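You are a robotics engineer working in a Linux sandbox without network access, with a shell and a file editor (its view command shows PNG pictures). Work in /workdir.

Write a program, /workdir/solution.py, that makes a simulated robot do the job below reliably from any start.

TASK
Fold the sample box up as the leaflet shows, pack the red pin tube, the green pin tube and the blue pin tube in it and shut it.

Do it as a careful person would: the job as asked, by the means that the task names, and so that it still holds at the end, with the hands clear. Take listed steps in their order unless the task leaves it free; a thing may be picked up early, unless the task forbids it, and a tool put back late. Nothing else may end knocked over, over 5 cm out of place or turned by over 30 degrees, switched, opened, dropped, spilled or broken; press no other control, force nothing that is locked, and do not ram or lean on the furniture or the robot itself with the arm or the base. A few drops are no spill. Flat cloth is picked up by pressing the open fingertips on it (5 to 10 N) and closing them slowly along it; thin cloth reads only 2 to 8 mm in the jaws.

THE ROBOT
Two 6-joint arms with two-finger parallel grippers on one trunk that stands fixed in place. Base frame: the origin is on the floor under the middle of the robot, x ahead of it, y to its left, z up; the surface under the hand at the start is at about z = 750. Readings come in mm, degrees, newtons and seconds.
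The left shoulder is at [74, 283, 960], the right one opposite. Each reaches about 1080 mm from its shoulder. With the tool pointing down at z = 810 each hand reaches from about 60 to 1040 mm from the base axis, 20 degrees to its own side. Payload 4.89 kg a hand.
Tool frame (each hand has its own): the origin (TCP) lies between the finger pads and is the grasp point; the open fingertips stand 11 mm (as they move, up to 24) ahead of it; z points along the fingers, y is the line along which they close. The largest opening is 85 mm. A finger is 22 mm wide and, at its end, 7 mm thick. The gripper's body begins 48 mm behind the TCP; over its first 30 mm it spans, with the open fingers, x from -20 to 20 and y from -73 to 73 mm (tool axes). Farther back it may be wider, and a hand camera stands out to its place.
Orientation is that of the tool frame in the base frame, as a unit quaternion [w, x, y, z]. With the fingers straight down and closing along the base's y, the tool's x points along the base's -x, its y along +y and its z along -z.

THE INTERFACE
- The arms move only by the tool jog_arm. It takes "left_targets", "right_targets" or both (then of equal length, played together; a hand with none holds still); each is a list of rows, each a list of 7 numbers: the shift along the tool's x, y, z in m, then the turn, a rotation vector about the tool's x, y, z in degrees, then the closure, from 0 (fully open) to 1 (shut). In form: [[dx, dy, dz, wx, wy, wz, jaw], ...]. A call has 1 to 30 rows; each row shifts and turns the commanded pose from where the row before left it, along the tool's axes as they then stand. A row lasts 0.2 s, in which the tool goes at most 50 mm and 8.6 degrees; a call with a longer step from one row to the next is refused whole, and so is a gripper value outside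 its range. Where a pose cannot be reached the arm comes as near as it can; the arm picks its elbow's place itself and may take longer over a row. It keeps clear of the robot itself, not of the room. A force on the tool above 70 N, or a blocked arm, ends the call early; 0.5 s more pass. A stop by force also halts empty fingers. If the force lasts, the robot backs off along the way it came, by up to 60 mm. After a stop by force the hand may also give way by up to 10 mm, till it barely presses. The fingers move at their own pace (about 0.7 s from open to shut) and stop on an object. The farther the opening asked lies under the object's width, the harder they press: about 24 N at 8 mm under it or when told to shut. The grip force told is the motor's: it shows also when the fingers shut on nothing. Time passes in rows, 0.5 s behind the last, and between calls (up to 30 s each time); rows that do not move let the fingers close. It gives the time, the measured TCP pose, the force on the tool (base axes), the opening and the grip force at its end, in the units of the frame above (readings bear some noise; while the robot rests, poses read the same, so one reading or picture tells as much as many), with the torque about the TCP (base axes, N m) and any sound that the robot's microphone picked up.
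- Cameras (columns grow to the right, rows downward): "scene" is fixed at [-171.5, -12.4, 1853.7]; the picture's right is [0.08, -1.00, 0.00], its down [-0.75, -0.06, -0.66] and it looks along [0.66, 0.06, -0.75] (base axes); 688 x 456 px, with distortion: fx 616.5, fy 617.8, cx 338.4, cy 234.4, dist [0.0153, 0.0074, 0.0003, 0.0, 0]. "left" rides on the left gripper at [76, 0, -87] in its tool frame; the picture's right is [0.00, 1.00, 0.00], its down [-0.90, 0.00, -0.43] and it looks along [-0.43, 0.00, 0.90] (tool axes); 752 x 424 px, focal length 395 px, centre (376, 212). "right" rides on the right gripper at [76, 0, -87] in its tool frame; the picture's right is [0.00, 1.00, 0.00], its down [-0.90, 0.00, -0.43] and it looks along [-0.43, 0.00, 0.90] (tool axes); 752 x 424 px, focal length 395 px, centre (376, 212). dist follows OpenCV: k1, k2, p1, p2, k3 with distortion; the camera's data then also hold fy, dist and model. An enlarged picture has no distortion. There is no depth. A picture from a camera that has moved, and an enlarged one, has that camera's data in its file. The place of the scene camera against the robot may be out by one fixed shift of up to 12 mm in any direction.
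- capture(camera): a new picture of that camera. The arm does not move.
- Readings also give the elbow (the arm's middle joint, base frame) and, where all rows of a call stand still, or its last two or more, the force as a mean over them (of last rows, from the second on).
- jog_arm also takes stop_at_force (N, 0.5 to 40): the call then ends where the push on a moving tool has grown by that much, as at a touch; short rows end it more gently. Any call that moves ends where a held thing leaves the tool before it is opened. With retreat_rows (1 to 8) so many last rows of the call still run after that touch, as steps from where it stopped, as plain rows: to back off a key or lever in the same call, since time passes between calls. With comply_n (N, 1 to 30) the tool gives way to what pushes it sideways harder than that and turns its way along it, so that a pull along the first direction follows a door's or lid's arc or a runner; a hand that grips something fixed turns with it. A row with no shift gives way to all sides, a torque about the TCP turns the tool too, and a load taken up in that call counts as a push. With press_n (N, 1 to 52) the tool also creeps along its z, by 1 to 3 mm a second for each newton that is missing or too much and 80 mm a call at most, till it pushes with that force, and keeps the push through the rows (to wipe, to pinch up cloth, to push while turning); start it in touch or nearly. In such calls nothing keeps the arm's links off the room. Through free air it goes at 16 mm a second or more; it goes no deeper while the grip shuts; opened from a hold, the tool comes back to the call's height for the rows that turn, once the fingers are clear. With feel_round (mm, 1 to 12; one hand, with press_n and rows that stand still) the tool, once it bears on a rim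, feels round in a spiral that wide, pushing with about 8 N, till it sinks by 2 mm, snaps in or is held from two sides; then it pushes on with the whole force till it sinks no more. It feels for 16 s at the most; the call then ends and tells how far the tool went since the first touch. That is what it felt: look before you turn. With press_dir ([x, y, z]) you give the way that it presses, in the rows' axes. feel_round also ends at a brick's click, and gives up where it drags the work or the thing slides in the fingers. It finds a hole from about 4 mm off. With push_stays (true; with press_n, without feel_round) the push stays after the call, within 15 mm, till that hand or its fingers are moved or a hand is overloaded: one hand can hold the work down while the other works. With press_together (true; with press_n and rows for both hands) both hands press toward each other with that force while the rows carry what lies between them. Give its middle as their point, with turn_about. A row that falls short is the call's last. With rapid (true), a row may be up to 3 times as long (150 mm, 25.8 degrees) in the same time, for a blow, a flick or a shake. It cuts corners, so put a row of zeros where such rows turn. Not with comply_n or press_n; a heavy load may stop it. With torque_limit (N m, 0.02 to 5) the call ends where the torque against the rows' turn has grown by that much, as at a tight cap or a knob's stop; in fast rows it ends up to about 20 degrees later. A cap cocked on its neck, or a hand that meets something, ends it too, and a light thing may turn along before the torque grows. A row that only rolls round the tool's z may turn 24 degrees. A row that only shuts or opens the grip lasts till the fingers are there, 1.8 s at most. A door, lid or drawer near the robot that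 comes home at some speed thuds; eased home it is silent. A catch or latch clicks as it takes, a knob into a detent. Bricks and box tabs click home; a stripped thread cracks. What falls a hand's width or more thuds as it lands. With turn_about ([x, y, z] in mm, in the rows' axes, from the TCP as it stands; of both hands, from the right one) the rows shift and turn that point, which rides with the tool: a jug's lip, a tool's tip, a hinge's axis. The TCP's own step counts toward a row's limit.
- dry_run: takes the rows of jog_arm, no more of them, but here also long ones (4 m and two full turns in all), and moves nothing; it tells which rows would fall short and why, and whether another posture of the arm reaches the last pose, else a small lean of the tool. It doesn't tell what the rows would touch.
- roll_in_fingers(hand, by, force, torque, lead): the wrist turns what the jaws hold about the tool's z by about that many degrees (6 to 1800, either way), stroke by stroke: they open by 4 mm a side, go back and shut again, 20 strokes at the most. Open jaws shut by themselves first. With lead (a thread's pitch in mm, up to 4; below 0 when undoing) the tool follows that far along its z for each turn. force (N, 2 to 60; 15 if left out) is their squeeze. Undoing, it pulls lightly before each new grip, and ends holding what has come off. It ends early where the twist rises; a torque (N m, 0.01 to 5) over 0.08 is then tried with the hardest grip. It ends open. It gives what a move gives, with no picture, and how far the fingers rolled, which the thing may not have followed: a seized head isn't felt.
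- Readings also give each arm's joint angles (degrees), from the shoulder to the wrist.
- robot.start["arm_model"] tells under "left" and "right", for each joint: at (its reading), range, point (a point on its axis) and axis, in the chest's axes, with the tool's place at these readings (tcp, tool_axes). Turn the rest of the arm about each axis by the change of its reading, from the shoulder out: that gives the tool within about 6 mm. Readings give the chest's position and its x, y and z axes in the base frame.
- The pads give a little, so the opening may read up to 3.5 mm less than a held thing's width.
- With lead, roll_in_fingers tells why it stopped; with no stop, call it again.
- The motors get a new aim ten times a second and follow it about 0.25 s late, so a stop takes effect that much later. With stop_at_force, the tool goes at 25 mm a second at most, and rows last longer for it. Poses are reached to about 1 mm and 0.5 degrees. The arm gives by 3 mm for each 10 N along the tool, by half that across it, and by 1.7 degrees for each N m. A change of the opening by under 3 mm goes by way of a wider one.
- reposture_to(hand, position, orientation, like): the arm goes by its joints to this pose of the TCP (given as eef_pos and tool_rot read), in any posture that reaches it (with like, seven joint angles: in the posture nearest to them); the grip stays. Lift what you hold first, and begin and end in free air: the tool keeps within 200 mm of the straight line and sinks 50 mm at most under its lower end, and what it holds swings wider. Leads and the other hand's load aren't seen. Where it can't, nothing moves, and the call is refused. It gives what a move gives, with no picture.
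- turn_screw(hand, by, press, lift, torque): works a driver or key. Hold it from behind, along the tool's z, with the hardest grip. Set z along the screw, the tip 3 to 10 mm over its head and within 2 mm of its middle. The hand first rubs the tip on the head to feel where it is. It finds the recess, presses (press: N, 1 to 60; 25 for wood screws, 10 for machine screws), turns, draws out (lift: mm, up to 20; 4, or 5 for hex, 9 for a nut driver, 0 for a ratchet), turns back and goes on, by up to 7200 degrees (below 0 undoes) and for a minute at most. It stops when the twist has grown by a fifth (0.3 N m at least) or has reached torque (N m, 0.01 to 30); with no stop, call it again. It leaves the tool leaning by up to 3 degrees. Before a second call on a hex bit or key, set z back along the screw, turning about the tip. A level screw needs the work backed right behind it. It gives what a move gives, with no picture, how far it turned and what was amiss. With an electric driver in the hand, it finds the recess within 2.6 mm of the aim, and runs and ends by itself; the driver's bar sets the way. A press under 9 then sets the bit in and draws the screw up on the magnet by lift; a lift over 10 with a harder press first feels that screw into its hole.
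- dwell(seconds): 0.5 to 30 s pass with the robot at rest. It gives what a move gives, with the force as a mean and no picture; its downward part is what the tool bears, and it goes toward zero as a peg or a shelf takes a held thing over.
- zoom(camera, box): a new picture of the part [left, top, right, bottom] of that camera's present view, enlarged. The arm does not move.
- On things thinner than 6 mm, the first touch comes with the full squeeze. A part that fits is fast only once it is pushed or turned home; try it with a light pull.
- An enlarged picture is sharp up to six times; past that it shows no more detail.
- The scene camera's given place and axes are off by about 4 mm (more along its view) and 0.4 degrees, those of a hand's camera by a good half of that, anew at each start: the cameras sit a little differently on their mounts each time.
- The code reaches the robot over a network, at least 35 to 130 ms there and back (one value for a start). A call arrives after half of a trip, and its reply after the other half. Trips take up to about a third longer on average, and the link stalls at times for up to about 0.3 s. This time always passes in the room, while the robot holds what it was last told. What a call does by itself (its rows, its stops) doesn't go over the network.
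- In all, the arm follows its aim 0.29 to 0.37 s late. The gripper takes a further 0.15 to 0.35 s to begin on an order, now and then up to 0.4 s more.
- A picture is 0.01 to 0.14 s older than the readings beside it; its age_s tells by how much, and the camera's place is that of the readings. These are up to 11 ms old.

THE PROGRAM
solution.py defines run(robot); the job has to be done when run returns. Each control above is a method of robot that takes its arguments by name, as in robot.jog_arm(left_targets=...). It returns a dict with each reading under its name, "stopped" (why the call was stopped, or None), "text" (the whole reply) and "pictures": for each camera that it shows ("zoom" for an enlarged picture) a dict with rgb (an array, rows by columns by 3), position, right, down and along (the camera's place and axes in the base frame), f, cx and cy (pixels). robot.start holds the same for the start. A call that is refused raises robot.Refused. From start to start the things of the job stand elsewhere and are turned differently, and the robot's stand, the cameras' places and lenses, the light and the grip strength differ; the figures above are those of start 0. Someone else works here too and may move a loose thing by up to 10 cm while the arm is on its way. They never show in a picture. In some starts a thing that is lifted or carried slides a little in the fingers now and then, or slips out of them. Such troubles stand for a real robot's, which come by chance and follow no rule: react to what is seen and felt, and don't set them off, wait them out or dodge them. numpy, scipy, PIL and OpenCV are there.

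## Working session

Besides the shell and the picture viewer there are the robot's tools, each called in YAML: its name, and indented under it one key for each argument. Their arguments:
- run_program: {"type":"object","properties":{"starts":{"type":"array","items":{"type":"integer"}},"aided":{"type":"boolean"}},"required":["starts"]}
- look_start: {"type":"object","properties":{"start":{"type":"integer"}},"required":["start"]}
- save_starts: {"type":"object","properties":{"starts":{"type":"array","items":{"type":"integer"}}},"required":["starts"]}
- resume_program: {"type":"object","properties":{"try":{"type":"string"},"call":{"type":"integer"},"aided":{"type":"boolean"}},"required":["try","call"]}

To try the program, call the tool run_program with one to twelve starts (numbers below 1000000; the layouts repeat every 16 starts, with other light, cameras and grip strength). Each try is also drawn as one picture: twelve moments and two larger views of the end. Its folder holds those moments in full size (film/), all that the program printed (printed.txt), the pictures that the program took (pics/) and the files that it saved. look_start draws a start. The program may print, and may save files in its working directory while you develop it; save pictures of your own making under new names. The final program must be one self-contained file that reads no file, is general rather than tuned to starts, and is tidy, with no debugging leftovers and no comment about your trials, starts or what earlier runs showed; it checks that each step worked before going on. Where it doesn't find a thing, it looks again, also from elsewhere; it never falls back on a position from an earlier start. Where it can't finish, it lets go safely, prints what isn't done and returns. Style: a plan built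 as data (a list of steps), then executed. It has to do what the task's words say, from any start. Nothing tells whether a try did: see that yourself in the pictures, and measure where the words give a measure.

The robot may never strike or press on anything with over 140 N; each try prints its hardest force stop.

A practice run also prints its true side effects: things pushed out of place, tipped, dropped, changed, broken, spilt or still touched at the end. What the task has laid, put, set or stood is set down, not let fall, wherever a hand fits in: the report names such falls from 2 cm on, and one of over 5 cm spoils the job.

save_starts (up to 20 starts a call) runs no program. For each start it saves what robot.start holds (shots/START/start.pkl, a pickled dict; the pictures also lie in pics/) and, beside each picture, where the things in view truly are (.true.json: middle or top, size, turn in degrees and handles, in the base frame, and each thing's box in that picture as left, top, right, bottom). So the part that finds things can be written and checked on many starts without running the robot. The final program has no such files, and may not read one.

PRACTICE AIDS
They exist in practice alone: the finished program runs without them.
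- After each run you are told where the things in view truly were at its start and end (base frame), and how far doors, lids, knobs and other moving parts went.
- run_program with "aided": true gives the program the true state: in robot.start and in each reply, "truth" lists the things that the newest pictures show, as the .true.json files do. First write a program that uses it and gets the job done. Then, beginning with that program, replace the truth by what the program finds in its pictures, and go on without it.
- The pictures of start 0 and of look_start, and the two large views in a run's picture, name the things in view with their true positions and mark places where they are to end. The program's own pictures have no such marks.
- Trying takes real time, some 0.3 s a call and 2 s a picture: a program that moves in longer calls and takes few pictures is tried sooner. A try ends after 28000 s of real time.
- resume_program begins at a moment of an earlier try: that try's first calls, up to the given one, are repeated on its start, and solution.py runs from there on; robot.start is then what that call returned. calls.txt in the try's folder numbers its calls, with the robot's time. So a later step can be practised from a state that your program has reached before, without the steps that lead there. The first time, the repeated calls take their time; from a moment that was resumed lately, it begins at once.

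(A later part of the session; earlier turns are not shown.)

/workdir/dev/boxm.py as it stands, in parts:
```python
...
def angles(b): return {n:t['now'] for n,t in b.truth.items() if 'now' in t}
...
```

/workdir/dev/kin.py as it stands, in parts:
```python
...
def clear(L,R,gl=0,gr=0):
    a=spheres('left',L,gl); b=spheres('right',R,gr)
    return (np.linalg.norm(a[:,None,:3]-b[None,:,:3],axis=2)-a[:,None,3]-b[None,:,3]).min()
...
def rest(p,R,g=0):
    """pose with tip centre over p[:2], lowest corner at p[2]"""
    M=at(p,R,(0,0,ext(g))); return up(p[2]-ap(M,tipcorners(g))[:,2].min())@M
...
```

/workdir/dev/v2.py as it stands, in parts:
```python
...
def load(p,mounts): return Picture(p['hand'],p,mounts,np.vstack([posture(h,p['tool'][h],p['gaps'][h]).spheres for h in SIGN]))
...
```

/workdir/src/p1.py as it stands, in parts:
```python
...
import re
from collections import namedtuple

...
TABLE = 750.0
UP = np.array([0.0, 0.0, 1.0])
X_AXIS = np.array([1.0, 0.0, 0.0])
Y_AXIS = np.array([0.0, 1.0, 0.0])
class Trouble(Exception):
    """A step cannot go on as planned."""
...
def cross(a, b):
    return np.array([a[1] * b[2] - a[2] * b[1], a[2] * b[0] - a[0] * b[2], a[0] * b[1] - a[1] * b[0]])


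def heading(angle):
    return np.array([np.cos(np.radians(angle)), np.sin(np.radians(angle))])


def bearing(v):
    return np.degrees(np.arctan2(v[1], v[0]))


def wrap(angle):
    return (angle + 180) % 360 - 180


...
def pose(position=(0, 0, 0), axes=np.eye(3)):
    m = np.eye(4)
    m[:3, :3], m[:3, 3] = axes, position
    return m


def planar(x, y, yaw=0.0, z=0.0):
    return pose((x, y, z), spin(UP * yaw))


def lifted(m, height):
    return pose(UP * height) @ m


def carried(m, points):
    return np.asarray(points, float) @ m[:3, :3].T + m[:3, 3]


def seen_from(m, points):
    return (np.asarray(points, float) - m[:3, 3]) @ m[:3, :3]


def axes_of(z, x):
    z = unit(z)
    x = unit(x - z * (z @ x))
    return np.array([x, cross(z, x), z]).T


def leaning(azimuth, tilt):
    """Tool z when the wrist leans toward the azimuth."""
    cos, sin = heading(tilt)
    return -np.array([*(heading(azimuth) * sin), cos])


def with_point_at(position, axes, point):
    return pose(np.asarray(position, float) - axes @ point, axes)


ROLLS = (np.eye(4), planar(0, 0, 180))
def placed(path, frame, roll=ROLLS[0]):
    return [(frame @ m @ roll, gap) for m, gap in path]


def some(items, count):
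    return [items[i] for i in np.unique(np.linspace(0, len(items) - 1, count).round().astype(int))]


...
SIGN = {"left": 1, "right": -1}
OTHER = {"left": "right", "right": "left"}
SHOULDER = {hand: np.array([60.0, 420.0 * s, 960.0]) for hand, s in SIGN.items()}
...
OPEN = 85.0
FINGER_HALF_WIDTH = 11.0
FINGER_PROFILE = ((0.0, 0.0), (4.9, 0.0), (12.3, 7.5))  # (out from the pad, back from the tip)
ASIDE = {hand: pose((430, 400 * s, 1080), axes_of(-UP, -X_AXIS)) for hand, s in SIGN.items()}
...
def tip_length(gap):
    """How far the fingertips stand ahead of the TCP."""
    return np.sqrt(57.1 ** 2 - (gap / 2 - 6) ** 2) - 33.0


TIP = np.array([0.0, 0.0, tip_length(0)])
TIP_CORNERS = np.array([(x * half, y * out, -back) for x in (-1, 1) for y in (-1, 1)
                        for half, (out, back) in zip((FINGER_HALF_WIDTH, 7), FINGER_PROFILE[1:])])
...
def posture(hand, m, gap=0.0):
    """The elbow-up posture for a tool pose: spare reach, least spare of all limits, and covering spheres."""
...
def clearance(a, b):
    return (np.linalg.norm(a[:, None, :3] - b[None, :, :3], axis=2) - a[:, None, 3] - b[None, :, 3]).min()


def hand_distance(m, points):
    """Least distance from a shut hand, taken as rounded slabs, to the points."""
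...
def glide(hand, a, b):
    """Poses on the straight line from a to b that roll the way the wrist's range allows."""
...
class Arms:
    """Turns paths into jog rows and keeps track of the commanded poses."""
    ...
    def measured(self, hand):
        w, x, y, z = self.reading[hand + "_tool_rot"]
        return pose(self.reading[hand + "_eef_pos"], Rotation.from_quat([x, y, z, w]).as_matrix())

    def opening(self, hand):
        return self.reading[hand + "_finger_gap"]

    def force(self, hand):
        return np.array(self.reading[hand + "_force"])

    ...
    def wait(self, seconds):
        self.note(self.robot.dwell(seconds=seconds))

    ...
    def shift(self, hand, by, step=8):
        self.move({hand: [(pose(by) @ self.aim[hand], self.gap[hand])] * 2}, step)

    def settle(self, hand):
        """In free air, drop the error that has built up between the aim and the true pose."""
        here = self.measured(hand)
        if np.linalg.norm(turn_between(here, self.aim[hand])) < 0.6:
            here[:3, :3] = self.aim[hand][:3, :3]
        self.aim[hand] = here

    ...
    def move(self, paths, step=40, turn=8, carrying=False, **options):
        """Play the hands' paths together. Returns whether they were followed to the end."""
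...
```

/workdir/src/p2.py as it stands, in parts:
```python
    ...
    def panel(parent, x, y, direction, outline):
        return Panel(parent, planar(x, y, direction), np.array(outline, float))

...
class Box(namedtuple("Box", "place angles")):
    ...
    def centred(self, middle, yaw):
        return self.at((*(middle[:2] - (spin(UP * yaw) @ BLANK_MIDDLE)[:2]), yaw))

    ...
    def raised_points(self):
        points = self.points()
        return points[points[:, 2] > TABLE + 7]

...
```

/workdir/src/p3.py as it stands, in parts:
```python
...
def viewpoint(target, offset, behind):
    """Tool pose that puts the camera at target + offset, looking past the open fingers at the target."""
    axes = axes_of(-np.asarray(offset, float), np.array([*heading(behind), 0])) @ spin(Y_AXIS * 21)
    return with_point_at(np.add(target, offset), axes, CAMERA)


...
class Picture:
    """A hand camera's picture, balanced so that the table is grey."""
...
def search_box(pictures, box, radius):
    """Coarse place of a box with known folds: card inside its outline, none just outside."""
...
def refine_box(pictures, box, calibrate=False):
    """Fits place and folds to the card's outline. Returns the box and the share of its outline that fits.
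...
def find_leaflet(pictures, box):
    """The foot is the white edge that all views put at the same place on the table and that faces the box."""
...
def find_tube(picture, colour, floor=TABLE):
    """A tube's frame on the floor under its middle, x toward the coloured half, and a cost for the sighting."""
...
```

View /workdir/dev/v.png

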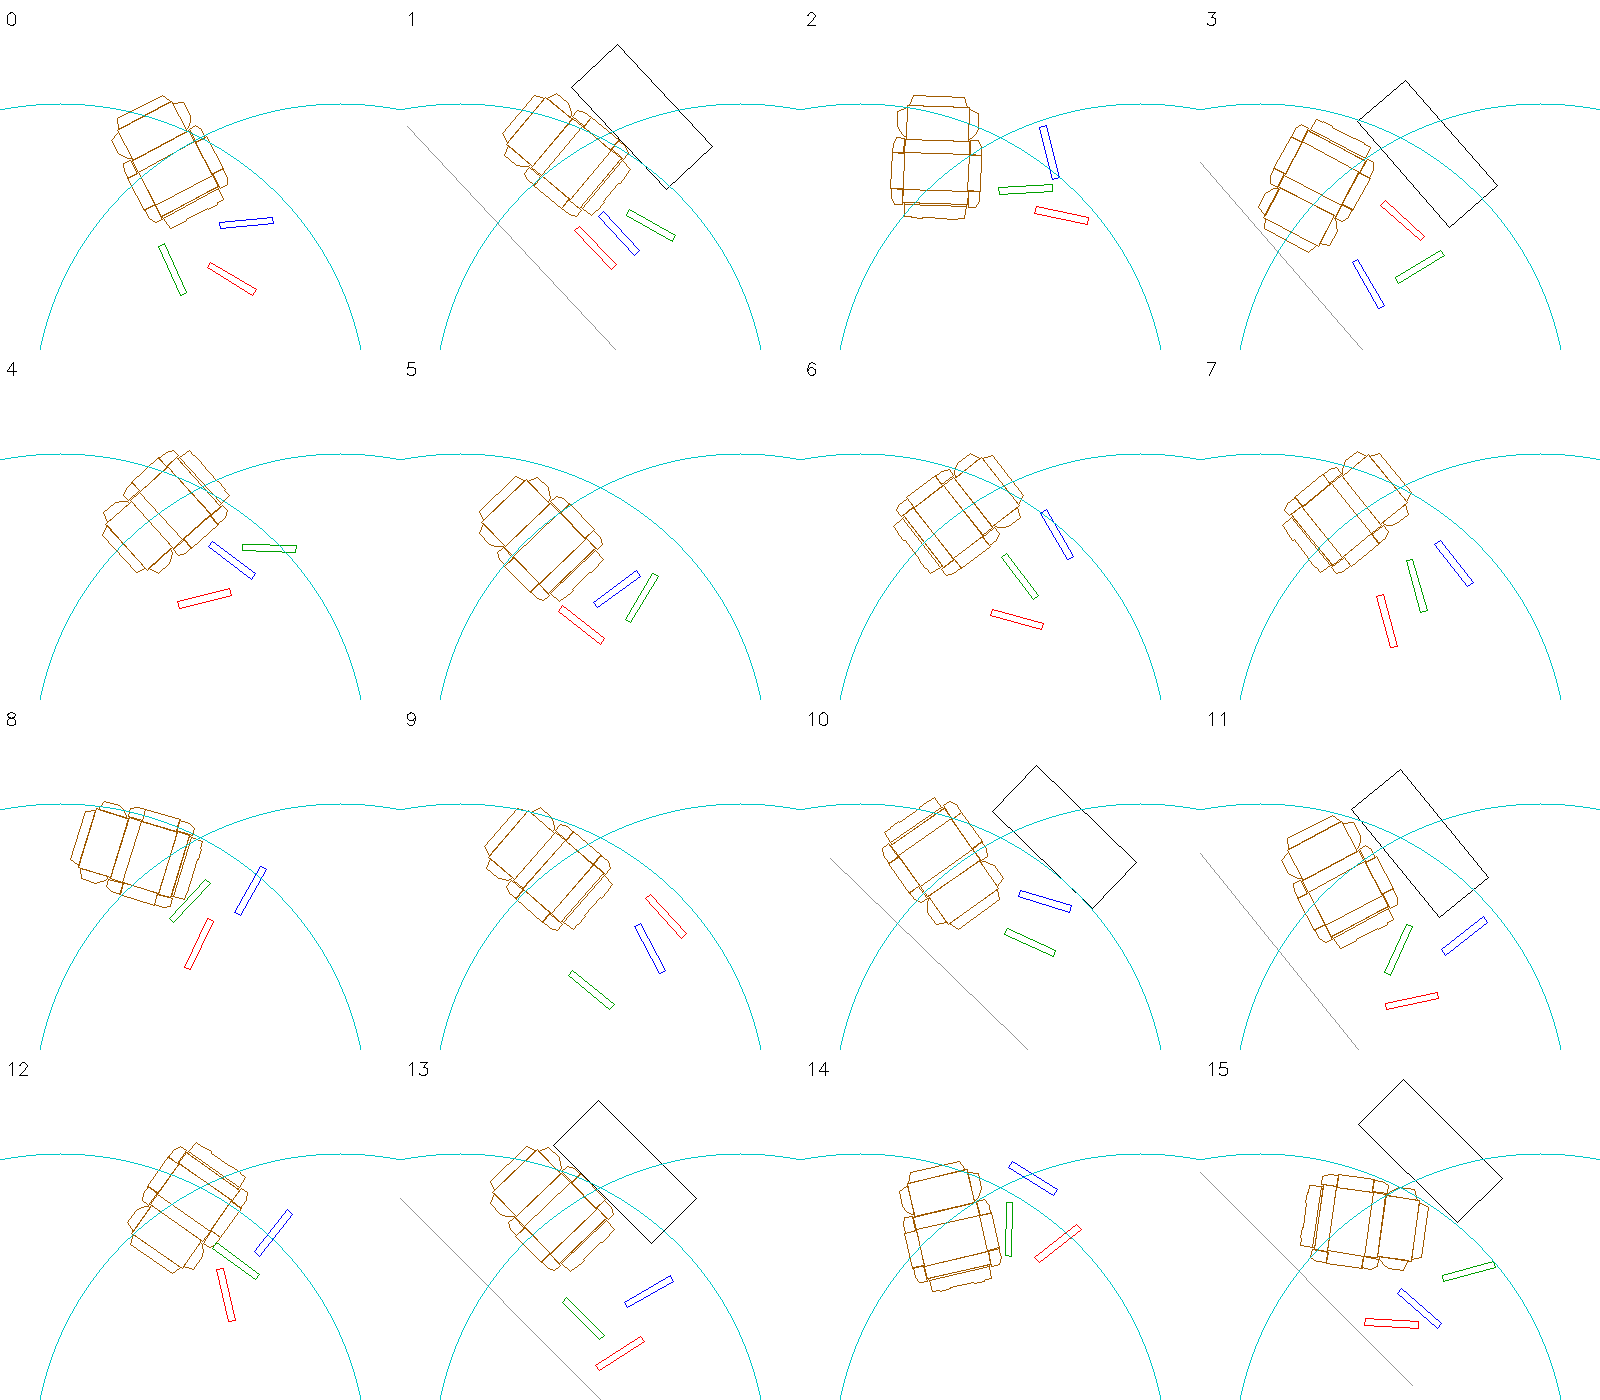

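```bash
cd /workdir/src; cat > p4.py <<'EOF'
# ---------------------------------------------------------------- strokes
# Fold paths are drawn in a hinge frame's (x, z) plane. A lean tips the wrist outward, along +x.

# One hand pins the card at one of the spots, aiming press mm too deep. The other follows the path,
# waits there for dwell seconds and takes the way back. After it the creases should stand as in folds.
Stroke = namedtuple("Stroke", "path back spots press folds dwell", defaults=(0,))

DOWN = axes_of(-UP, X_AXIS)
FRONT, BACK = PANELS["front wall"].hinge, PANELS["back wall"].hinge
RIDGE = -HALF_WIDTH + WALL_TOP / 2
BASE_SPOTS = [(x, y, CARD) for x in (0, -45, 45) for y in (15, 35)]
STRADDLE = 76.0


def on_card(*legs):
    """A point on the outer face of a chain of panels, each given as (length, fold)."""
    point, angle = np.array([0, CARD / 2]), 0
    for length, fold in legs:
        angle += fold
        point = point + length * heading(angle)
    return point + CARD / 2 * heading(angle - 90)


def standing(point, axes):
    """A shut hand with its tip over the point and its lowest corner at the point's height."""
    return with_point_at(point - UP * (TIP_CORNERS @ axes[2]).min(), axes, TIP)


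def nudge(point, lean):
    """A shut hand with the leading corner of its tip at the point."""
    axes = axes_of(leaning(0, lean), X_AXIS)
    return with_point_at((point[0], 0, point[1]), axes, TIP - FINGER_HALF_WIDTH * X_AXIS), 0.0


def astride(point, lean, gap, out=0.0):
    """An open hand, closing across the crease, with the leading finger's tip at the point."""
    axes = axes_of(leaning(0, lean), Y_AXIS)
    return with_point_at((point[0], 0, point[1]), axes, (0, -gap / 2 - out, tip_length(gap))), gap


def panel_length(name):
    return seen_from(PANELS[name].hinge, RIMS[name][0])[:, 0].max()


def pin_spots(name):
    """Spots on the parent panel that are in line with a push on this panel."""
    distances = {"side": (136, 120), "wing": (122, 105), "flap": (72,)}[name.split()[-1]]
    return carried(PANELS[name].hinge, [(-distance, 0, CARD) for distance in distances])


def prise(name):
    """Presses on a flat panel's edge and takes it up by friction."""
    length, overlap, top = panel_length(name), 8.5, 52
    points = [(length + 7, 8)] + [(length + out, 0) for out in (7, 7, 2, -overlap / 2, -overlap)]
    points += [on_card((length - overlap, angle)) for angle in (*np.linspace(0, top, 9), top)]
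    path = placed([nudge(p, -1) for p in points + [on_card((length + 7, top))]], PANELS[name].hinge)
    return Stroke(path, [], pin_spots(name), 16, {name: 17})


def sweep(length, first, top, lean=10):
    """Carries a panel's raised edge round on the finger's face."""
    shaft, points = heading(90 - lean), []
    for angle in (*np.arange(first, top, 9), top):
        point = on_card((length, angle)) - 6.5 * shaft if angle < 90 - lean else on_card((length - 6.5, angle))
        lowest = 2 * FINGER_HALF_WIDTH * shaft[0] + 0.5
        points.append(np.array([point[0] - np.interp(angle, (40, 80), (3, 1)), max(point[1], lowest)]))
    return [nudge(p, lean) for p in [points[0] + (11, 0), points[0] + (3, 0)] + points]


def crease(name, now, top, dwell, rest):
    """Overfolds a raised panel to top, so that it springs back to rest."""
    path = placed(sweep(panel_length(name), np.clip(now - 20, 20, 50), top), PANELS[name].hinge)
    back = placed(sweep(panel_length(name), rest - 30, top)[-2::-1], PANELS[name].hinge)
    return Stroke(path, back, pin_spots(name), 14, {name: rest}, dwell)


def swing_ear(name, top):
    """Leads an ear of a standing side round into the tray."""
    sx, sy = np.sign(PANELS[name].hinge[:2, 3])

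    def directions(angle):
        cos, sin = heading(angle)
        return np.array([-sx * sin, sy * cos, 0]), np.array([sx * cos, sy * sin, 0])

    def behind_ear(angle):
        along, out = directions(angle)
        axes = axes_of(-0.14 * out - UP, directions(top)[1])
        root = np.array([HALF_LENGTH * sx, PANELS[name].hinge[1, 3], np.interp(angle, (0, 60), (8, 12))])
        return standing(root + 36 * along + (CARD / 2 + (TIP_CORNERS @ axes.T @ -out).max()) * out, axes), 0.0

    spots = [(-40 * sx, y, CARD) for y in (0, 25, -25)] + [(0, -25 * sy, CARD)]
    return Stroke([behind_ear(angle) for angle in (*np.arange(-45, top, 10), top, top, top)],
                  [behind_ear(angle) for angle in np.linspace(top - 15, 60, 7)], spots, 6, {name: 84}, 1)


def straighten(name, inward):
    """Pushes a side upright again once its ears are in."""
    path = placed([nudge((x, 22), -1) for x in (25, 12, -inward, -inward)], PANELS[name].hinge)
    return Stroke(path, path[::-1], pin_spots(name), 10, {name: 83})


def curl_inner_wall():
    points = [((88, 8), -1), ((88, 0), -1), ((82, 0), -1), ((76, 0), -1), ((73, 0), -1), ((72, 5), -1),
              ((70.5, 11), 0), ((66, 20), 10), ((58, 29), 20), ((85, 45), 10)]
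    return Stroke(placed([nudge(*p) for p in points], FRONT), [], BASE_SPOTS, 18, {"inner wall": 19, "wall top": 4})


def on_inner_wall(wall, bend, distance):
    return on_card((WALL, wall), (WALL_TOP, 20), (distance, bend - 20))


def raise_front_wall():
    """Creases the inner wall, then lifts the front wall by it."""
    lift = [nudge(on_inner_wall(wall, np.interp(wall, (10, 40), (95, 75)), 28.6), 10)
            for wall in np.linspace(15, 85, 10)]
    path = placed(sweep(37.5, 20, 105), planar(43, 0)) + lift
    return Stroke(placed(path, FRONT), placed(lift[:1:-1], FRONT), BASE_SPOTS, 16,
                  {"front wall": 40, "wall top": 9, "inner wall": 34}, 1)


def roll_front_wall():
    """The leading finger rolls the inner wall over the ears, which leaves the wall between the jaws."""
    path = [astride(on_inner_wall(40, 50, 31) + (10, 0), 25, 36, 6)]
    path += [astride(on_inner_wall(wall, bend, 31), 25, 36, 6) for wall, bend in np.linspace((45, 55), (80, 77), 6)]
    path += [astride(on_inner_wall(85, bend, 25), lean, 52 - bend / 5)
             for bend, lean in zip(range(80, 141, 10), (25, 23, 20, 16, 12, 8, 4))]
    path += [astride((-15, 20), 0, 20), astride((-14, 14), 0, 18), astride((-8, 14), 0, 9)]
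    return Stroke(placed(path, FRONT), [], BASE_SPOTS, 16, {"front wall": 90, "wall top": 45, "inner wall": 45})


def on_lid(wall, lid, distance):
    return on_card((WALL, wall), (distance, lid))


def on_flap(wall, lid, flap, distance):
    return on_card((WALL, wall), (LID, lid), (distance, flap))


def raise_lid():
    """Gets under the creased flap and stands the back wall up by it."""
    folds = [(wall, np.interp(wall, (0, 12, 60), (0, 13, 30))) for wall in (2, *range(6, 91, 6))] + [(90, 36), (90, 42)]
    points = [(170, 10), (150, 10), (144, 10)] + [on_flap(*fold, 62, 8) - 2 * heading(sum(fold)) for fold in folds]
    path = placed([nudge(p, 22) for p in points], BACK)
    return Stroke(path, path[:-12:-1], [(0, RIDGE, RIM)], 12, {"back wall": 46, "lid": 19}, 1)


def tip_lid(wall, lid, distance):
    """The leading finger of a wide open hand against the raised lid."""
    lean, normal = 32, heading(wall + lid - 90)
    bulk = max((out * heading(-lean) - back * heading(90 - lean)) @ normal for out, back in FINGER_PROFILE)
    return astride(on_lid(wall, lid, distance) + bulk * normal, lean, STRADDLE)


def straddle_lid(ajar, behind=-1.0):
    """One finger backs the back wall while the other holds the lid so many degrees from shut."""
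    rear = np.array([behind, 30])
    front = min((on_lid(89, 91 - ajar, distance) for distance in np.arange(50, 80, 0.1)),
                key=lambda point: abs(np.linalg.norm(point - rear) - STRADDLE))
    return astride(front, -bearing(rear - front), STRADDLE)


def bring_lid_over():
    stages = ((40, 15, 85), (50, 22, 85), (62, 28, 85), (75, 32, 75), (85, 34, 70), (90, 36, 70))
    return Stroke(placed([tip_lid(*stage) for stage in stages], BACK), [], [(0, RIDGE, RIM)], 10,
                  {"back wall": 90, "lid": 42})


def bend_flap(ajar, flap, shift=(0, 0)):
    """A shut hand, coming from the front, against the flap of the lid that is held ajar."""
    x, z = on_flap(89, 91 - ajar, flap, 19) + shift
    return placed([nudge((-x, z), 15)], ROLLS[1])[0]


def leaning_poses(spots, tilts):
    for spot, azimuth, tilt, sign in itertools.product(spots, range(0, 360, 20), tilts, (1, -1)):
        z = leaning(azimuth, tilt)
        yield standing(np.array(spot, float), axes_of(z, sign * cross(z, UP))), tilt


EOF
cat > p5.py <<'EOF'
# ---------------------------------------------------------------- the job

SURVEYS = ({"left": (640, 260, 1220), "right": (430, -130, 1220)},
           {"left": (480, 120, 1250), "right": (560, -330, 1230)},
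           {"left": (620, 450, 1230), "right": (640, -60, 1200)})
TRAY_REACH = (("right", 40, 30), ("left", 150, -80), ("left", 150, 90))
LID_REACH = (("right", 30, 130), ("left", 150, 155), ("left", 0, 320), ("left", 0, -50))
FINGER_ROOM = np.array([(0, -168, 0), (163, 0, 0), (-163, 0, 0)])
TUBE_LINE = np.linspace((-TUBE_LENGTH / 2, 0, 0), (TUBE_LENGTH / 2, 0, 0), 17)
TUBE_GRIP = with_point_at(UP * 7, DOWN, TIP)
LEAST_SPARE = 5.0

Cast = namedtuple("Cast", "score worker roll hold")


def distance_between(a, b):
    return np.linalg.norm(a[:3, 3] - b[:3, 3])


def displacement(a, b):
    """How far the corners of a box have moved."""
    corners = RIMS["base"][0]
    return np.linalg.norm(carried(a.frame, corners) - carried(b.frame, corners), axis=1).max()


class Bench:
    """What is known of the scene, and how to move and look about in it."""

    def __init__(self, robot):
        self.robot, self.arms = robot, Arms(robot)
        self.mounts = {hand: np.zeros(6) for hand in SIGN}
        self.box, self.leaflet, self.tubes = None, None, {}
        self.table = None  # corners, in the leaflet's frame, of the area on which things were seen to lie
        self.box_seen = False
        self.engaged = set()

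    # moving

    def spare(self, hand, path):
        """The least spare to the arm's limits and to the leaflet along a path, and the spheres it sweeps."""
        postures = [posture(hand, m, gap) for m, gap in path]
        spheres = np.vstack([p.spheres for p in postures])
        if abs(np.diff([p.roll for p in postures])).max(initial=0) > 120:
            return -np.inf, spheres
        room = self.leaflet.clearance(spheres) if self.leaflet else np.inf
        return min(room, *(p.margin for p in postures)), spheres

    def freedom(self, hand, path):
        spare, spheres = self.spare(hand, path)
        return min(spare, clearance(spheres, self.arms.spheres(OTHER[hand])))

    def best_roll(self, hand, path):
        return max(ROLLS, key=lambda roll: self.freedom(hand, placed(path, np.eye(4), roll)))

    def safe_height(self):
        return max(TABLE + RIM, self.box.points()[:, 2].max() if self.box else 0) + 55

    def route(self, hand, goal, gap, height):
        """The first free way up, across and down, else the least tight one, and how much room it lacks."""
        start, widest = self.arms.aim[hand], max(gap, self.arms.gap[hand])
        enough = min(15, self.freedom(hand, [(start, self.arms.gap[hand])]), self.freedom(hand, [(goal, gap)])) - 3
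        best = None
        for via, rise in itertools.product(([], [ASIDE[hand]]), (0, 90, 180)):
            first, last = (lifted(m, max(0, height + rise - m[2, 3])) for m in (start, goal))
            corners = [first] + via + [last, goal]
            way = [m for a, b in zip(corners, corners[1:]) for m in glide(hand, a, b)]
            path = [(m, self.arms.gap[hand]) for m in glide(hand, start, first)] + [(m, gap) for m in [first] + way]
            lack = enough - self.freedom(hand, path)
            if best is None or lack < best[1]:
                best = path, lack
            if lack <= 0:
                break
        return best

    def go(self, hand, goal, gap, height=None, carrying=False):
        """Travels through free air. An idle hand that is in the way steps aside first."""
        if np.allclose(self.arms.aim[hand], goal, atol=0.02, rtol=0.004) and gap == self.arms.gap[hand]:
            return
        height, other = height or self.safe_height(), OTHER[hand]
        self.engaged.add(hand)
        path, lack = self.route(hand, goal, gap, height)
        if (lack > 0 or clearance(posture(hand, goal, gap).spheres, self.arms.spheres(other)) < 15) \
                and other not in self.engaged:
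            self.go(other, ASIDE[other], self.arms.gap[other])
            path, lack = self.route(hand, goal, gap, height)
        self.engaged.discard(hand)
        if lack > 20:
            raise Trouble(f"no free way for the {hand} hand")
        if not self.arms.move({hand: path + path[-1:] * 2}, 25 if carrying else 40, carrying=carrying):
            raise Trouble(f"the {hand} hand was stopped on its way: {self.arms.reading['stopped']}")
        self.arms.settle(hand)

    def land(self, hand, goal, gap, hover=40):
        """Travels to above the goal and feels its way down."""
        self.go(hand, lifted(goal, hover), gap)
        self.engaged.add(hand)
        if not self.arms.move({hand: [(goal, gap)]}, 5, stop_at_force=8):
            raise Trouble(f"the {hand} hand met something on its way down")

    def follow(self, paths, step=8, turn=8):
        if not self.arms.move(paths, step, turn):
            raise Trouble(f"a stroke was stopped: {self.arms.reading['stopped']}")

    def press(self, hand, touch, depth):
        self.land(hand, lifted(touch, 8), 0)
        self.follow({hand: [(lifted(touch, -depth), 0)] * 2}, 5)
        if abs(self.arms.force(hand)[2]) < 0.5 * depth:
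            raise Trouble(f"the {hand} hand found nothing to press on")

    def release(self, hand, height=35):
        self.arms.shift(hand, UP * height, 12)
        self.engaged.discard(hand)

    # looking

    def picture(self, hand):
        spheres = np.vstack([self.arms.spheres(side) for side in SIGN])
        return Picture(hand, self.robot.capture(camera=hand)["pictures"][hand], self.mounts, spheres)

    def vantage(self, hand, obstacles, swing=0):
        """A pose from which the hand's camera sees the box past the other arm."""
        target = (self.box.middle + self.box.frame[:3, 3]) / 2

        def merit(turn):
            offset = np.array([*(230 * heading(180 - 56 * SIGN[hand] + turn)), 400])
            m = viewpoint(target, offset, 180)
            spare, spheres = self.spare(hand, [(m, OPEN)])
            sight = np.c_[target + np.outer((0.4, 0.6, 0.8), offset), np.zeros(3)]
            room = min(spare, clearance(spheres, obstacles) - 15, 20)
            return 5 * room + min(clearance(sight, obstacles), 90) - 0.3 * abs(turn - swing), m

        return max(map(merit, range(-100, 101, 20)), key=lambda item: item[0])[1]

    def locate(self, pictures):
        """Updates the box's place and folds. Returns whether its outline fits the pictures."""
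        box, share = refine_box(pictures, self.box)
        if share < 0.6:
            box, share = refine_box(pictures, search_box(pictures, self.box, 150))
        if share >= 0.6:
            self.box = box
        return share >= 0.6

    def spot_tubes(self, pictures):
        for colour in COLOURS:
            sightings = [sighting for sighting in (find_tube(p, colour) for p in pictures) if sighting]
            if sightings and min(cost for _, cost in sightings) < 5.5:
                self.tubes[colour] = min(sightings, key=lambda sighting: sighting[1])[0]

    def look(self):
        """Looks at the box with both hands, from elsewhere too if it is not recognised."""
        self.box_seen = False
        for swing in (0, 40, -40):
            views = {"left": self.vantage("left", posture("right", ASIDE["right"]).spheres, swing)}
            views["right"] = self.vantage("right", posture("left", views["left"], OPEN).spheres, swing)
            for hand in sorted(SIGN, key=lambda hand: -self.freedom(hand, [(views[hand], OPEN)])):
                self.go(hand, views[hand], OPEN)
            for hand in SIGN:
                self.go(hand, views[hand], OPEN)
            pictures = [self.picture(hand) for hand in SIGN]
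            if self.locate(pictures):
                self.box_seen = True
                return pictures
        raise Trouble("the box is not recognised")

    def overview(self, attempt):
        for hand, position in SURVEYS[attempt % len(SURVEYS)].items():
            self.go(hand, pose(position, axes_of(-UP, -X_AXIS)), OPEN)
        return [self.picture(hand) for hand in SIGN]

    def survey(self, attempt):
        """Finds the blank, the leaflet and the tubes, and calibrates the cameras on the blank."""
        pictures = self.overview(attempt)
        rough = search_box(pictures, FLAT.at((700, 50, 0)), 350)
        self.box = refine_box(pictures, rough)[0]
        for hand, turn in itertools.product(SIGN, (-75, 75)):
            toward = bearing(SHOULDER[hand] - self.box.middle)
            offset = (*(70 * heading(toward) + 90 * heading(toward + turn)), 380)
            self.go(OTHER[hand], ASIDE[OTHER[hand]], OPEN)
            self.go(hand, viewpoint(self.box.middle, offset, toward + turn), OPEN)
            pictures.append(self.picture(hand))
        self.box = refine_box(pictures, self.box, calibrate=True)[0]
        pictures += self.look()
        self.box = refine_box(pictures, self.box, calibrate=True)[0]
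        self.leaflet = find_leaflet(pictures, self.box)
        self.spot_tubes(pictures)
        if self.leaflet:
            foot = [(x * self.leaflet.half, -self.leaflet.DEPTH / 2, 0) for x in (-1, 1)]
            things = [self.box.points()] + [carried(tube, TUBE_LINE) for tube in self.tubes.values()]
            points = np.vstack([foot, seen_from(self.leaflet.frame, np.vstack(things))])[:, :2]
            self.table = points.min(0), points.max(0)

    def surveyed(self):
        return self.box_seen and self.table is not None and len(self.tubes) == len(COLOURS)


class Job(Bench):
    """The actions of the plan and their checks."""

    def __init__(self, robot):
        super().__init__(robot)
        self.sides = ("left side", "right side")
        self.packed = {}

    def angle(self, *names):
        return sum(self.box.angles[name] for name in names)

    # two-handed strokes

    def cast(self, stroke):
        """Chooses the working hand, its roll and the pinning hand's pose that leave the most room."""
        frame, height = self.box.frame, self.safe_height()
        card = np.vstack([self.box.raised_points(), self.box.folded(stroke.folds).raised_points()])
        holds = [(frame @ m, tilt) for m, tilt in leaning_poses(stroke.spots, (15, 27, 40))]
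        holds = [(m, tilt) for m, tilt in holds if hand_distance(lifted(m, 10 * (m[2, 3] > TABLE + RIM)), card) > 7.5]
        path = placed(some(stroke.path, 14) + stroke.back[-1:], frame)
        above = [(lifted(m, max(0, height - m[2, 3])), gap) for m, gap in (path[0], path[-1])]
        best = Cast(-np.inf, None, None, None)
        for worker in SIGN:
            pins = [(m, tilt, *self.spare(OTHER[worker], [(m, 0), (lifted(m, 70), 0)])) for m, tilt in holds]
            for roll in ROLLS:
                spare, swept = self.spare(worker, placed(above[:1] + path + above[1:], np.eye(4), roll))
                for hold, tilt, hold_spare, spheres in pins:
                    if min(spare, hold_spare) > LEAST_SPARE:
                        room = clearance(spheres[:len(spheres) // 2], swept)
                        score = min(room, 40) + min(room, 5) + 0.3 * min(spare, hold_spare, 30) - 0.3 * tilt
                        if room > -8 and score > best.score:
                            best = Cast(score, worker, roll, hold)
        return best

    def pin(self, stroke):
        """Pins the box, makes sure of its place, and brings the other hand to the start of the stroke."""
        _, worker, roll, hold = self.cast(stroke)
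        if worker is None:
            raise Trouble("the fold is out of reach")
        view, expected = self.vantage(worker, posture(OTHER[worker], hold).spheres), self.box
        self.go(worker, view, OPEN)
        self.press(OTHER[worker], hold, stroke.press)
        self.go(worker, view, OPEN)
        self.confirm(worker, expected)
        start, gap = placed(stroke.path, self.box.frame, roll)[0]
        self.land(worker, start, gap, 25)
        return worker, roll

    def confirm(self, hand, expected):
        box, share = refine_box([self.picture(hand)], expected)
        if share < 0.5 or displacement(box, expected) > 10:
            raise Trouble("the box is not where it was")
        if displacement(box, expected) > 2:
            self.box = expected.at(box.place)

    def perform(self, stroke):
        worker, roll = self.pin(stroke)
        frame, self.box = self.box.frame, self.box.folded(stroke.folds)
        self.follow({worker: placed(stroke.path, frame, roll)})
        if stroke.dwell:
            self.arms.wait(stroke.dwell)
        if stroke.back:
            self.follow({worker: placed(stroke.back, frame, roll)}, 15)
        self.go(worker, self.vantage(worker, self.arms.spheres(OTHER[worker])), OPEN)
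        self.release(OTHER[worker])

    def prise_side(self, index, attempt):
        if index == 0:
            self.sides = sorted(self.sides, key=lambda name: -self.cast(prise(name)).score)
        self.clear_away(carried(self.box.frame @ PANELS[self.sides[index]].hinge, [(45, 0, 0), (67, 0, 0)]))
        self.perform(prise(self.sides[index]))

    def fold_side(self, index, attempt):
        name = self.sides[index]
        self.perform(crease(name, self.angle(name), 146 + 8 * attempt, 20, 83))

    def fold_ear(self, name, attempt):
        self.perform(swing_ear(name, min(175, (155 if "front" in name else 170) + 10 * attempt)))

    def lock_front_wall(self, attempt):
        """Rolls the wall over and pinches it; the tabs click home as the other hand presses on its ridge."""
        stroke = roll_front_wall()
        worker, roll = self.pin(stroke)
        holder, frame = OTHER[worker], self.box.frame
        path = placed(stroke.path, frame, roll)
        pinch, self.arms.clicks = path[-1][0], 0
        self.box = self.box.folded({"front wall": 90, "wall top": 90, "inner wall": 90})
        self.follow({worker: path + [(pinch, 0)] * 6 + [(lifted(pinch, -depth), 0) for depth in (4, 4, 8, 8)]})
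        self.arms.wait(4)
        self.release(holder)
        self.follow({worker: [(pinch, 0)] * 2})
        spots = [(x, RIDGE, RIM + 5) for x in (-78, 78)]
        ridge = max((frame @ m for m, _ in leaning_poses(spots, (32,))),
                    key=lambda m: min(self.freedom(holder, [(m, 0), (lifted(m, 50), 0)]), 10)
                    - 30 * abs(m[:3, 2] @ frame[:3, 1]))
        self.press(holder, ridge, 22)
        for gap in (9, 0, 9, 12):
            if self.arms.clicks < 2:
                self.arms.grip(worker, gap)
                self.arms.wait(1)
        self.release(holder, 40)
        self.go(holder, ASIDE[holder], 0)
        self.arms.grip(worker, 60)
        self.release(worker, 70)

    # moving the box

    def reach(self, box, needs):
        return min(posture(hand, box.frame @ pose((x, y, 24), DOWN)).reach for hand, x, y in needs)

    def stations(self, needs):
        """Places along the leaflet's foot, with the lid to the left, the handiest first."""
        (left, _), (right, front) = self.table
        yaw = bearing(self.leaflet.frame[:2, 0]) - 90
        grid = itertools.product(np.arange(left + 110, right - 110, 15), np.arange(180, max(front - 110, 181), 20))
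        boxes = [self.box.at((*carried(self.leaflet.frame, (u, v, 0))[:2], yaw)) for u, v in grid]
        return sorted(boxes, key=lambda box: 0.1 * np.linalg.norm(box.middle - self.box.middle)
                      - min(self.reach(box, needs), 45))

    def at_station(self, needs):
        _, distance, _ = seen_from(self.leaflet.frame, self.box.frame[:3, 3])
        skew = wrap(self.box.place[2] + 90 - bearing(self.leaflet.frame[:2, 0]))
        return abs(skew) < 10 and distance > 172 and self.reach(self.box, needs) > 10

    def journey(self, goal, turn):
        """Places of the box on its way to the goal, kept off the leaflet while it turns."""
        boxes = []
        for share in np.linspace(0, 1, 6 + int(abs(turn) / 6)):
            middle = self.box.middle + (goal.middle - self.box.middle) * min(1, 2 * share)
            box = self.box.centred(middle, self.box.place[2] + turn * share)
            lack = min(20, 100 * share) - seen_from(self.leaflet.frame, box.points())[:, 1].min()
            boxes.append(box.centred(middle + self.leaflet.frame[:3, 1] * max(0, lack) * (share > 0), box.place[2]))
        return boxes

    def haul(self, goal, grips):
        """The hand, grip and journey with the most spare that take the box to the goal by one of its walls."""
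        turn, options = wrap(goal.place[2] - self.box.place[2]), []
        for turn in [turn] + [turn - 360 * np.sign(turn)] * int(abs(turn) > 110):
            boxes = self.journey(goal, turn)
            for hand, grip, roll in itertools.product(SIGN, grips, ROLLS):
                path = [(box.frame @ grip @ roll, 35) for box in boxes]
                spare = self.spare(hand, placed(path[:1], pose(UP * 60)) + path)[0]
                options.append((min(spare, 30) - 0.01 * abs(turn), hand, grip @ roll, boxes))
        return max(options, key=lambda option: option[0])

    def drag(self, hand, grip, boxes, gap, lift):
        self.go(OTHER[hand], ASIDE[OTHER[hand]], OPEN)
        self.land(hand, boxes[0].frame @ grip, gap + 22)
        self.arms.grip(hand, gap)
        self.box = boxes[-1]
        self.follow({hand: [(lifted(box.frame @ grip, lift), gap) for box in boxes] + [(self.box.frame @ grip, gap)]},
                    15, 6)
        self.arms.grip(hand, gap + 18)
        self.release(hand, 50)

    def bring_blank(self, attempt):
        grips = [PANELS[name].hinge @ with_point_at((1, 0, 14), axes_of(-UP, Y_AXIS), TIP)
                 for name in self.sides if self.angle(name) > 65]
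        for goal in self.stations(TRAY_REACH)[:60]:
            spare, hand, grip, boxes = self.haul(goal, grips)
            zone = np.vstack([box.points() for box in boxes] + [carried(goal.frame, FINGER_ROOM)])
            if spare > LEAST_SPARE and self.parking(zone) is not None:
                if not self.clear_away(zone):
                    self.drag(hand, grip, boxes, 0, 2)
                return
        raise Trouble("there is no room to work on the blank")

    def bring_tray(self, attempt):
        grips = [with_point_at((0, RIDGE, 27), DOWN, TIP)]
        for goal in self.stations(LID_REACH)[:20]:
            spare, hand, grip, boxes = self.haul(goal, grips)
            if spare > LEAST_SPARE:
                return self.drag(hand, grip, boxes, 7, 0)
        raise Trouble("there is no room to work on the lid")

    # tubes

    def parking(self, zone):
        """New places for the tubes that lie in a zone, or None if the table has no room for them."""
        zone, places, moves = cKDTree(zone[:, :2]), dict(self.tubes), {}
        low, high = self.table[0] + 20, self.table[1] - 20
        in_the_way = [colour for colour, tube in places.items()
                      if zone.query(carried(tube, TUBE_LINE)[:, :2])[0].min() < 28]
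        if not in_the_way:
            return moves
        spots = [planar(u, v, yaw) for yaw in (0, 90) for u, v in itertools.product(
            *(np.arange(a + half, b - half, 12) for a, b, half in zip(low, high, heading(yaw) * TUBE_LENGTH / 2)))]
        spots = [self.leaflet.frame @ spot for spot in spots]
        lines = np.array([carried(spot, TUBE_LINE) for spot in spots])
        rooms = zone.query(lines[..., :2], distance_upper_bound=200)[0].min(1).clip(0, 120)
        for colour in in_the_way:
            others = cKDTree(np.vstack([carried(m, TUBE_LINE) for c, m in places.items() if c != colour] + [UP]))
            free = np.flatnonzero((rooms > 42) & (others.query(lines)[0].min(1) > 47))
            free = sorted(free, key=lambda i: 0.1 * distance_between(spots[i], places[colour]) - rooms[i])
            spot = next((spots[i] for i in free if self.leaflet.clearance(np.c_[lines[i], np.zeros(17)]) > 40
                         and self.carrier(places[colour], spots[i])[0] > 15), None)
            if spot is None:
                return None
            places[colour] = moves[colour] = spot
        return moves

    def clear_away(self, zone):
        """Moves the tubes out of a zone. Returns whether there were any."""
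        moves = self.parking(zone)
        if moves is None:
            raise Trouble("there is no room to lay the tubes aside")
        for colour, spot in moves.items():
            hand, grip = self.pick(colour, spot, 28)
            self.lay(hand, grip, spot, 28, 36)
            self.tubes[colour] = self.arms.aim[hand] @ np.linalg.inv(grip)
            self.tubes[colour][2, 3] = TABLE
            self.inspect(hand, colour)
        return bool(moves)

    def carrier(self, tube, place):
        """The spare, hand and grip with which a tube is best taken to a place."""
        options = []
        for hand, roll in itertools.product(SIGN, ROLLS):
            ends = [self.spare(hand, [(lifted(m @ TUBE_GRIP @ roll, z), 40) for z in (0, 90)])[0]
                    for m in (tube, place, place @ ROLLS[1])]
            twist = abs(posture(hand, tube @ TUBE_GRIP @ roll).roll)
            options.append((min(ends[0], max(ends[1:]), 40) - 0.01 * twist, hand, TUBE_GRIP @ roll))
        return max(options, key=lambda option: option[0] - 3 * SIGN[option[1]])

    def inspect(self, hand, colour):
        """Looks at a tube from close above, following it if it is not where it was."""
        for attempt in range(6):
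            if colour not in self.tubes:
                self.spot_tubes(self.overview(attempt))
                continue
            tube = self.tubes.pop(colour)
            hovers = [lifted(tube @ TUBE_GRIP @ roll @ pose(X_AXIS * 25), 90) for roll in ROLLS]
            self.go(hand, min(hovers, key=lambda m: abs(posture(hand, m).roll)), OPEN)
            picture = self.picture(hand)
            sighting = find_tube(picture, colour)
            if sighting and cKDTree(self.box.points()).query(sighting[0][:3, 3])[0] < 8:
                sighting = find_tube(picture, colour, TABLE + CARD)
            if sighting:
                self.tubes[colour] = sighting[0]
                if distance_between(sighting[0], tube) < 15:
                    return sighting[0]
        raise Trouble(f"the {colour} tube is not found")

    def pick(self, colour, place, height):
        hand = self.carrier(self.tubes[colour], place)[1] if colour in self.tubes else "right"
        tube = self.inspect(hand, colour)
        spare, hand, grip = self.carrier(tube, place)
        if spare < 0:
            raise Trouble(f"the {colour} tube is out of reach")
        self.land(hand, tube @ grip, 36 if tube[2, 3] == TABLE else 25, 30)
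        self.arms.grip(hand, 0)
        self.follow({hand: [(lifted(tube @ grip, height), 0)] * 2}, 10)
        if not self.holds_tube(hand):
            raise Trouble(f"the {colour} tube is not in the hand")
        return hand, grip

    def holds_tube(self, hand):
        return self.arms.gap[hand] == 0 and abs(self.arms.opening(hand) - TUBE_WIDTH) < 5

    def lay(self, hand, grip, place, height, gap):
        goals = [place @ roll @ grip for roll in ROLLS]
        now = posture(hand, self.arms.aim[hand]).roll
        goal = max(goals, key=lambda m: min(self.spare(hand, [(m, gap)])[0], 15)
                   - 0.01 * abs(posture(hand, m).roll - now))
        above = lifted(goal, height - (place[2, 3] - TABLE))
        self.go(hand, above, 0, above[2, 3], carrying=True)
        if not self.holds_tube(hand):
            raise Trouble("a tube slipped out of the hand")
        self.engaged.add(hand)
        self.arms.move({hand: [(lifted(goal, -0.5), 0)]}, 5, stop_at_force=8)
        if self.arms.measured(hand)[2, 3] > goal[2, 3] + 12:
            raise Trouble("a tube met something on its way down")
        self.arms.grip(hand, gap)
        self.release(hand, 50)

    def pack(self, colour, attempt):
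        self.packed.pop(colour, None)
        lane = (35, 7, -22)[len(self.packed)]
        hand, grip = self.pick(colour, self.box.frame @ planar(0, lane, z=CARD), 47)
        self.lay(hand, grip, self.box.frame @ planar(0, lane, z=CARD), 47, 24)
        self.tubes[colour] = self.box.frame @ planar(0, lane, z=CARD)
        self.packed[colour] = np.linalg.inv(self.box.frame) @ self.inspect(hand, colour)

    def is_packed(self, colour):
        if colour not in self.packed:
            return False
        x, y, _ = abs(carried(self.packed[colour], TUBE_LINE)).max(0)
        return x < TUBE_LENGTH / 2 + 4.5 and y < HALF_WIDTH - TUBE_WIDTH / 2

    # the lid

    def tuck_lid(self, attempt):
        """One hand holds the lid ajar, the other bends the flap in behind the front wall, and both go down."""
        stroke = bring_lid_over()
        rear, roll = self.pin(stroke)
        front, hinge = OTHER[rear], self.box.frame @ BACK

        def lid(*path):
            return placed(path, hinge, roll)

        def flap(*path):
            return placed(path, hinge, front_roll)

        self.follow({rear: placed(stroke.path, self.box.frame, roll)}, 15)
        self.release(front, 25)
        self.arms.shift(front, -80 * hinge[:3, 0], 25)
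        self.follow({rear: lid(tip_lid(90, 46, 70), tip_lid(90, 56, 70), straddle_lid(27, 3), straddle_lid(20))})
        self.box = self.box.folded({"back wall": 90, "lid": 70})
        front_roll = self.best_roll(front, placed([bend_flap(14, 110)], hinge))
        self.land(front, *flap(bend_flap(22, 45, (-25, 10)))[0], 20)
        self.follow({front: flap(*(bend_flap(22, angle) for angle in (45, 55, 70, 85, 95, 110, 110)))}, 5)
        self.box = self.box.folded({"back wall": 88, "lid": 92, "flap": 88})
        self.follow({rear: lid(straddle_lid(16), straddle_lid(10), straddle_lid(10), straddle_lid(3)),
                     front: flap(bend_flap(19, 110), bend_flap(14, 110), bend_flap(14, 110),
                                 bend_flap(14, 110, (-4, 0)))}, 3, 2)
        self.follow({front: flap(bend_flap(14, 110, (-30, 3)))}, 5)
        self.follow({rear: lid(straddle_lid(-3))}, 3, 2)
        self.follow({rear: [(self.arms.aim[rear] @ pose(UP * -back), OPEN) for back in (15, 30)]}, 3)
        self.engaged.clear()
        self.go(rear, ASIDE[rear], OPEN)
        self.press(front, flap(*placed([nudge((70, RIM + CARD), 12)], ROLLS[1]))[0][0], 4)
        self.arms.wait(10)
        self.release(front)

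    def is_shut(self):
        return abs(self.angle("back wall", "lid") - 180) < 5 and self.angle("back wall") > 80 and self.angle("flap") > 70

    # letting go

    def let_go(self):
        """Sets down what a hand holds and lifts both hands off the work."""
        for hand in SIGN:
            if self.arms.aim[hand][2, 3] < self.safe_height():
                if self.arms.opening(hand) > self.arms.gap[hand] + 1:
                    self.arms.grip(hand, self.arms.opening(hand) + 10)
                self.release(hand, 50)
        self.engaged.clear()

    def withdraw(self):
        for hand in SIGN:
            self.go(hand, ASIDE[hand], OPEN)


Step = namedtuple("Step", "name action done tries", defaults=(3,))


def build_plan(job):
    """Each step's action is given the number of its attempt and is repeated until its check holds."""
    def folded(least, *names):
        return lambda: job.angle(*names) >= least

    def side_steps(index, which):
        return [Step(f"prise up the {which} side", partial(job.prise_side, index),
                     lambda: job.angle(job.sides[index]) >= 9, 4),
                Step(f"fold up the {which} side", partial(job.fold_side, index),
                     lambda: job.angle(job.sides[index]) >= 76)]

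    def flap_steps(name, top, dwell, rest, least):
        return [Step(f"prise up the {name}", lambda n: job.perform(prise(name)), folded(9, name), 4),
                Step(f"fold up the {name}",
                     lambda n: job.perform(crease(name, job.angle(name), min(180, top + 10 * n), dwell + 3 * n, rest)),
                     folded(least, name))]

    plan = [Step("find the blank, the leaflet and the tubes", job.survey, job.surveyed)]
    plan += side_steps(0, "first")
    plan += [Step("lay the blank within reach of both hands", job.bring_blank, partial(job.at_station, TRAY_REACH), 6)]
    plan += side_steps(1, "second")
    plan += [Step(f"fold in the {name}", partial(job.fold_ear, name), folded(65, name))
             for name in PANELS if name.endswith("ear")]
    plan += [Step(f"straighten the {name}", lambda n, name=name: job.perform(straighten(name, 1 + 2 * n)),
                  folded(78, name)) for name in job.sides]
    plan += [Step("prise up the inner wall", lambda n: job.perform(curl_inner_wall()),
                  folded(12, "front wall", "wall top", "inner wall"), 4),
             Step("raise the front wall", lambda n: job.perform(raise_front_wall()), folded(25, "front wall")),
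             Step("roll the front wall over the ears and lock its tabs", job.lock_front_wall,
                  folded(250, "front wall", "wall top", "inner wall"), 4)]
    plan += [Step(f"pack the {colour} pin tube", partial(job.pack, colour), partial(job.is_packed, colour), 5)
             for colour in COLOURS]
    plan += [Step("bring the lid within reach of both hands", job.bring_tray, partial(job.at_station, LID_REACH))]
    plan += flap_steps("left wing", 180, 1, 95, 88) + flap_steps("right wing", 180, 1, 95, 88)
    plan += flap_steps("flap", 108, 0, 52, 42)
    plan += [Step("raise the lid", lambda n: job.perform(raise_lid()), folded(45, "back wall", "lid")),
             Step("shut the lid with its wings and flap inside", job.tuck_lid, job.is_shut, 4)]
    return plan


def carry_out(job, step):
    for attempt in range(step.tries):
        if job.box_seen and step.done():
            return True
        for action in (partial(step.action, attempt), job.look):
            try:
                action()
            except (Trouble, job.robot.Refused) as trouble:
                print(f"{step.name}: {trouble}")
                job.let_go()
    return job.box_seen and step.done()


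def run(robot):
    job = Job(robot)
    plan = build_plan(job)
    while plan and carry_out(job, plan[0]):
        print("done:", plan.pop(0).name)
    for step in plan:
        print("not done:", step.name)
    job.withdraw()
EOF
sed -i 's/^from collections import namedtuple/from collections import namedtuple\nfrom functools import partial/' p1.py
python3 - <<'EOF'
import pickle
P=pickle.load(open('/workdir/runs/034_start1/pics.pkl','rb'))
for t in P[3]['truth'][:4]: print(t)
print([t['name'] for t in P[3]['truth']])
EOF
head -5 /workdir/runs/033*/calls.txt | cut -c1-200; ls /workdir/runs/034_start1; du -sh /workdir/runs; df -h /workdir | tail -1
```

```text
{'name': 'sample box', 'centre': [801.0, 71.0, 751.0], 'size': [193.0, 113.0, 3.0], 'yaw': -40.0, 'tilt': 0, 'foot_top_z': [750.0, 753.0]}
{'name': 'red pin tube', 'centre': [547.0, 14.0, 760.0], 'size': [160.0, 20.0, 20.0], 'yaw': -136.0, 'tilt': 0, 'foot_top_z': [750.0, 770.0]}
{'name': 'sample box inside', 'top': [802.0, 72.0, 753.0], 'size': [166.0, 76.0], 'yaw': -40.0}
{'name': 'green pin tube', 'centre': [614.0, -153.0, 760.0], 'size': [160.0, 20.0, 20.0], 'yaw': 61.0, 'tilt': 0, 'foot_top_z': [750.0, 770.0]}
['sample box', 'red pin tube', 'sample box inside', 'green pin tube', 'blue pin tube', 'sample box left side', 'sample box back wall', 'sample box left back ear', 'sample box front wall', 'sample box left front ear', 'sample box wall top', 'sample box inner wall', 'sample box lid', 'sample box left lid wing', 'sample box right side', 'sample box right back ear']
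1 3.8 s jog_arm
2 5.7 s jog_arm
3 9.1 s jog_arm
4 10.7 s jog_arm
5 10.7 s zoom
calls.txt
film
film.png
log.txt
pics
pics.pkl
printed.txt
solution.py
469M	/workdir/runs
/dev/vda        252G  1.9G   80G   3% /
```

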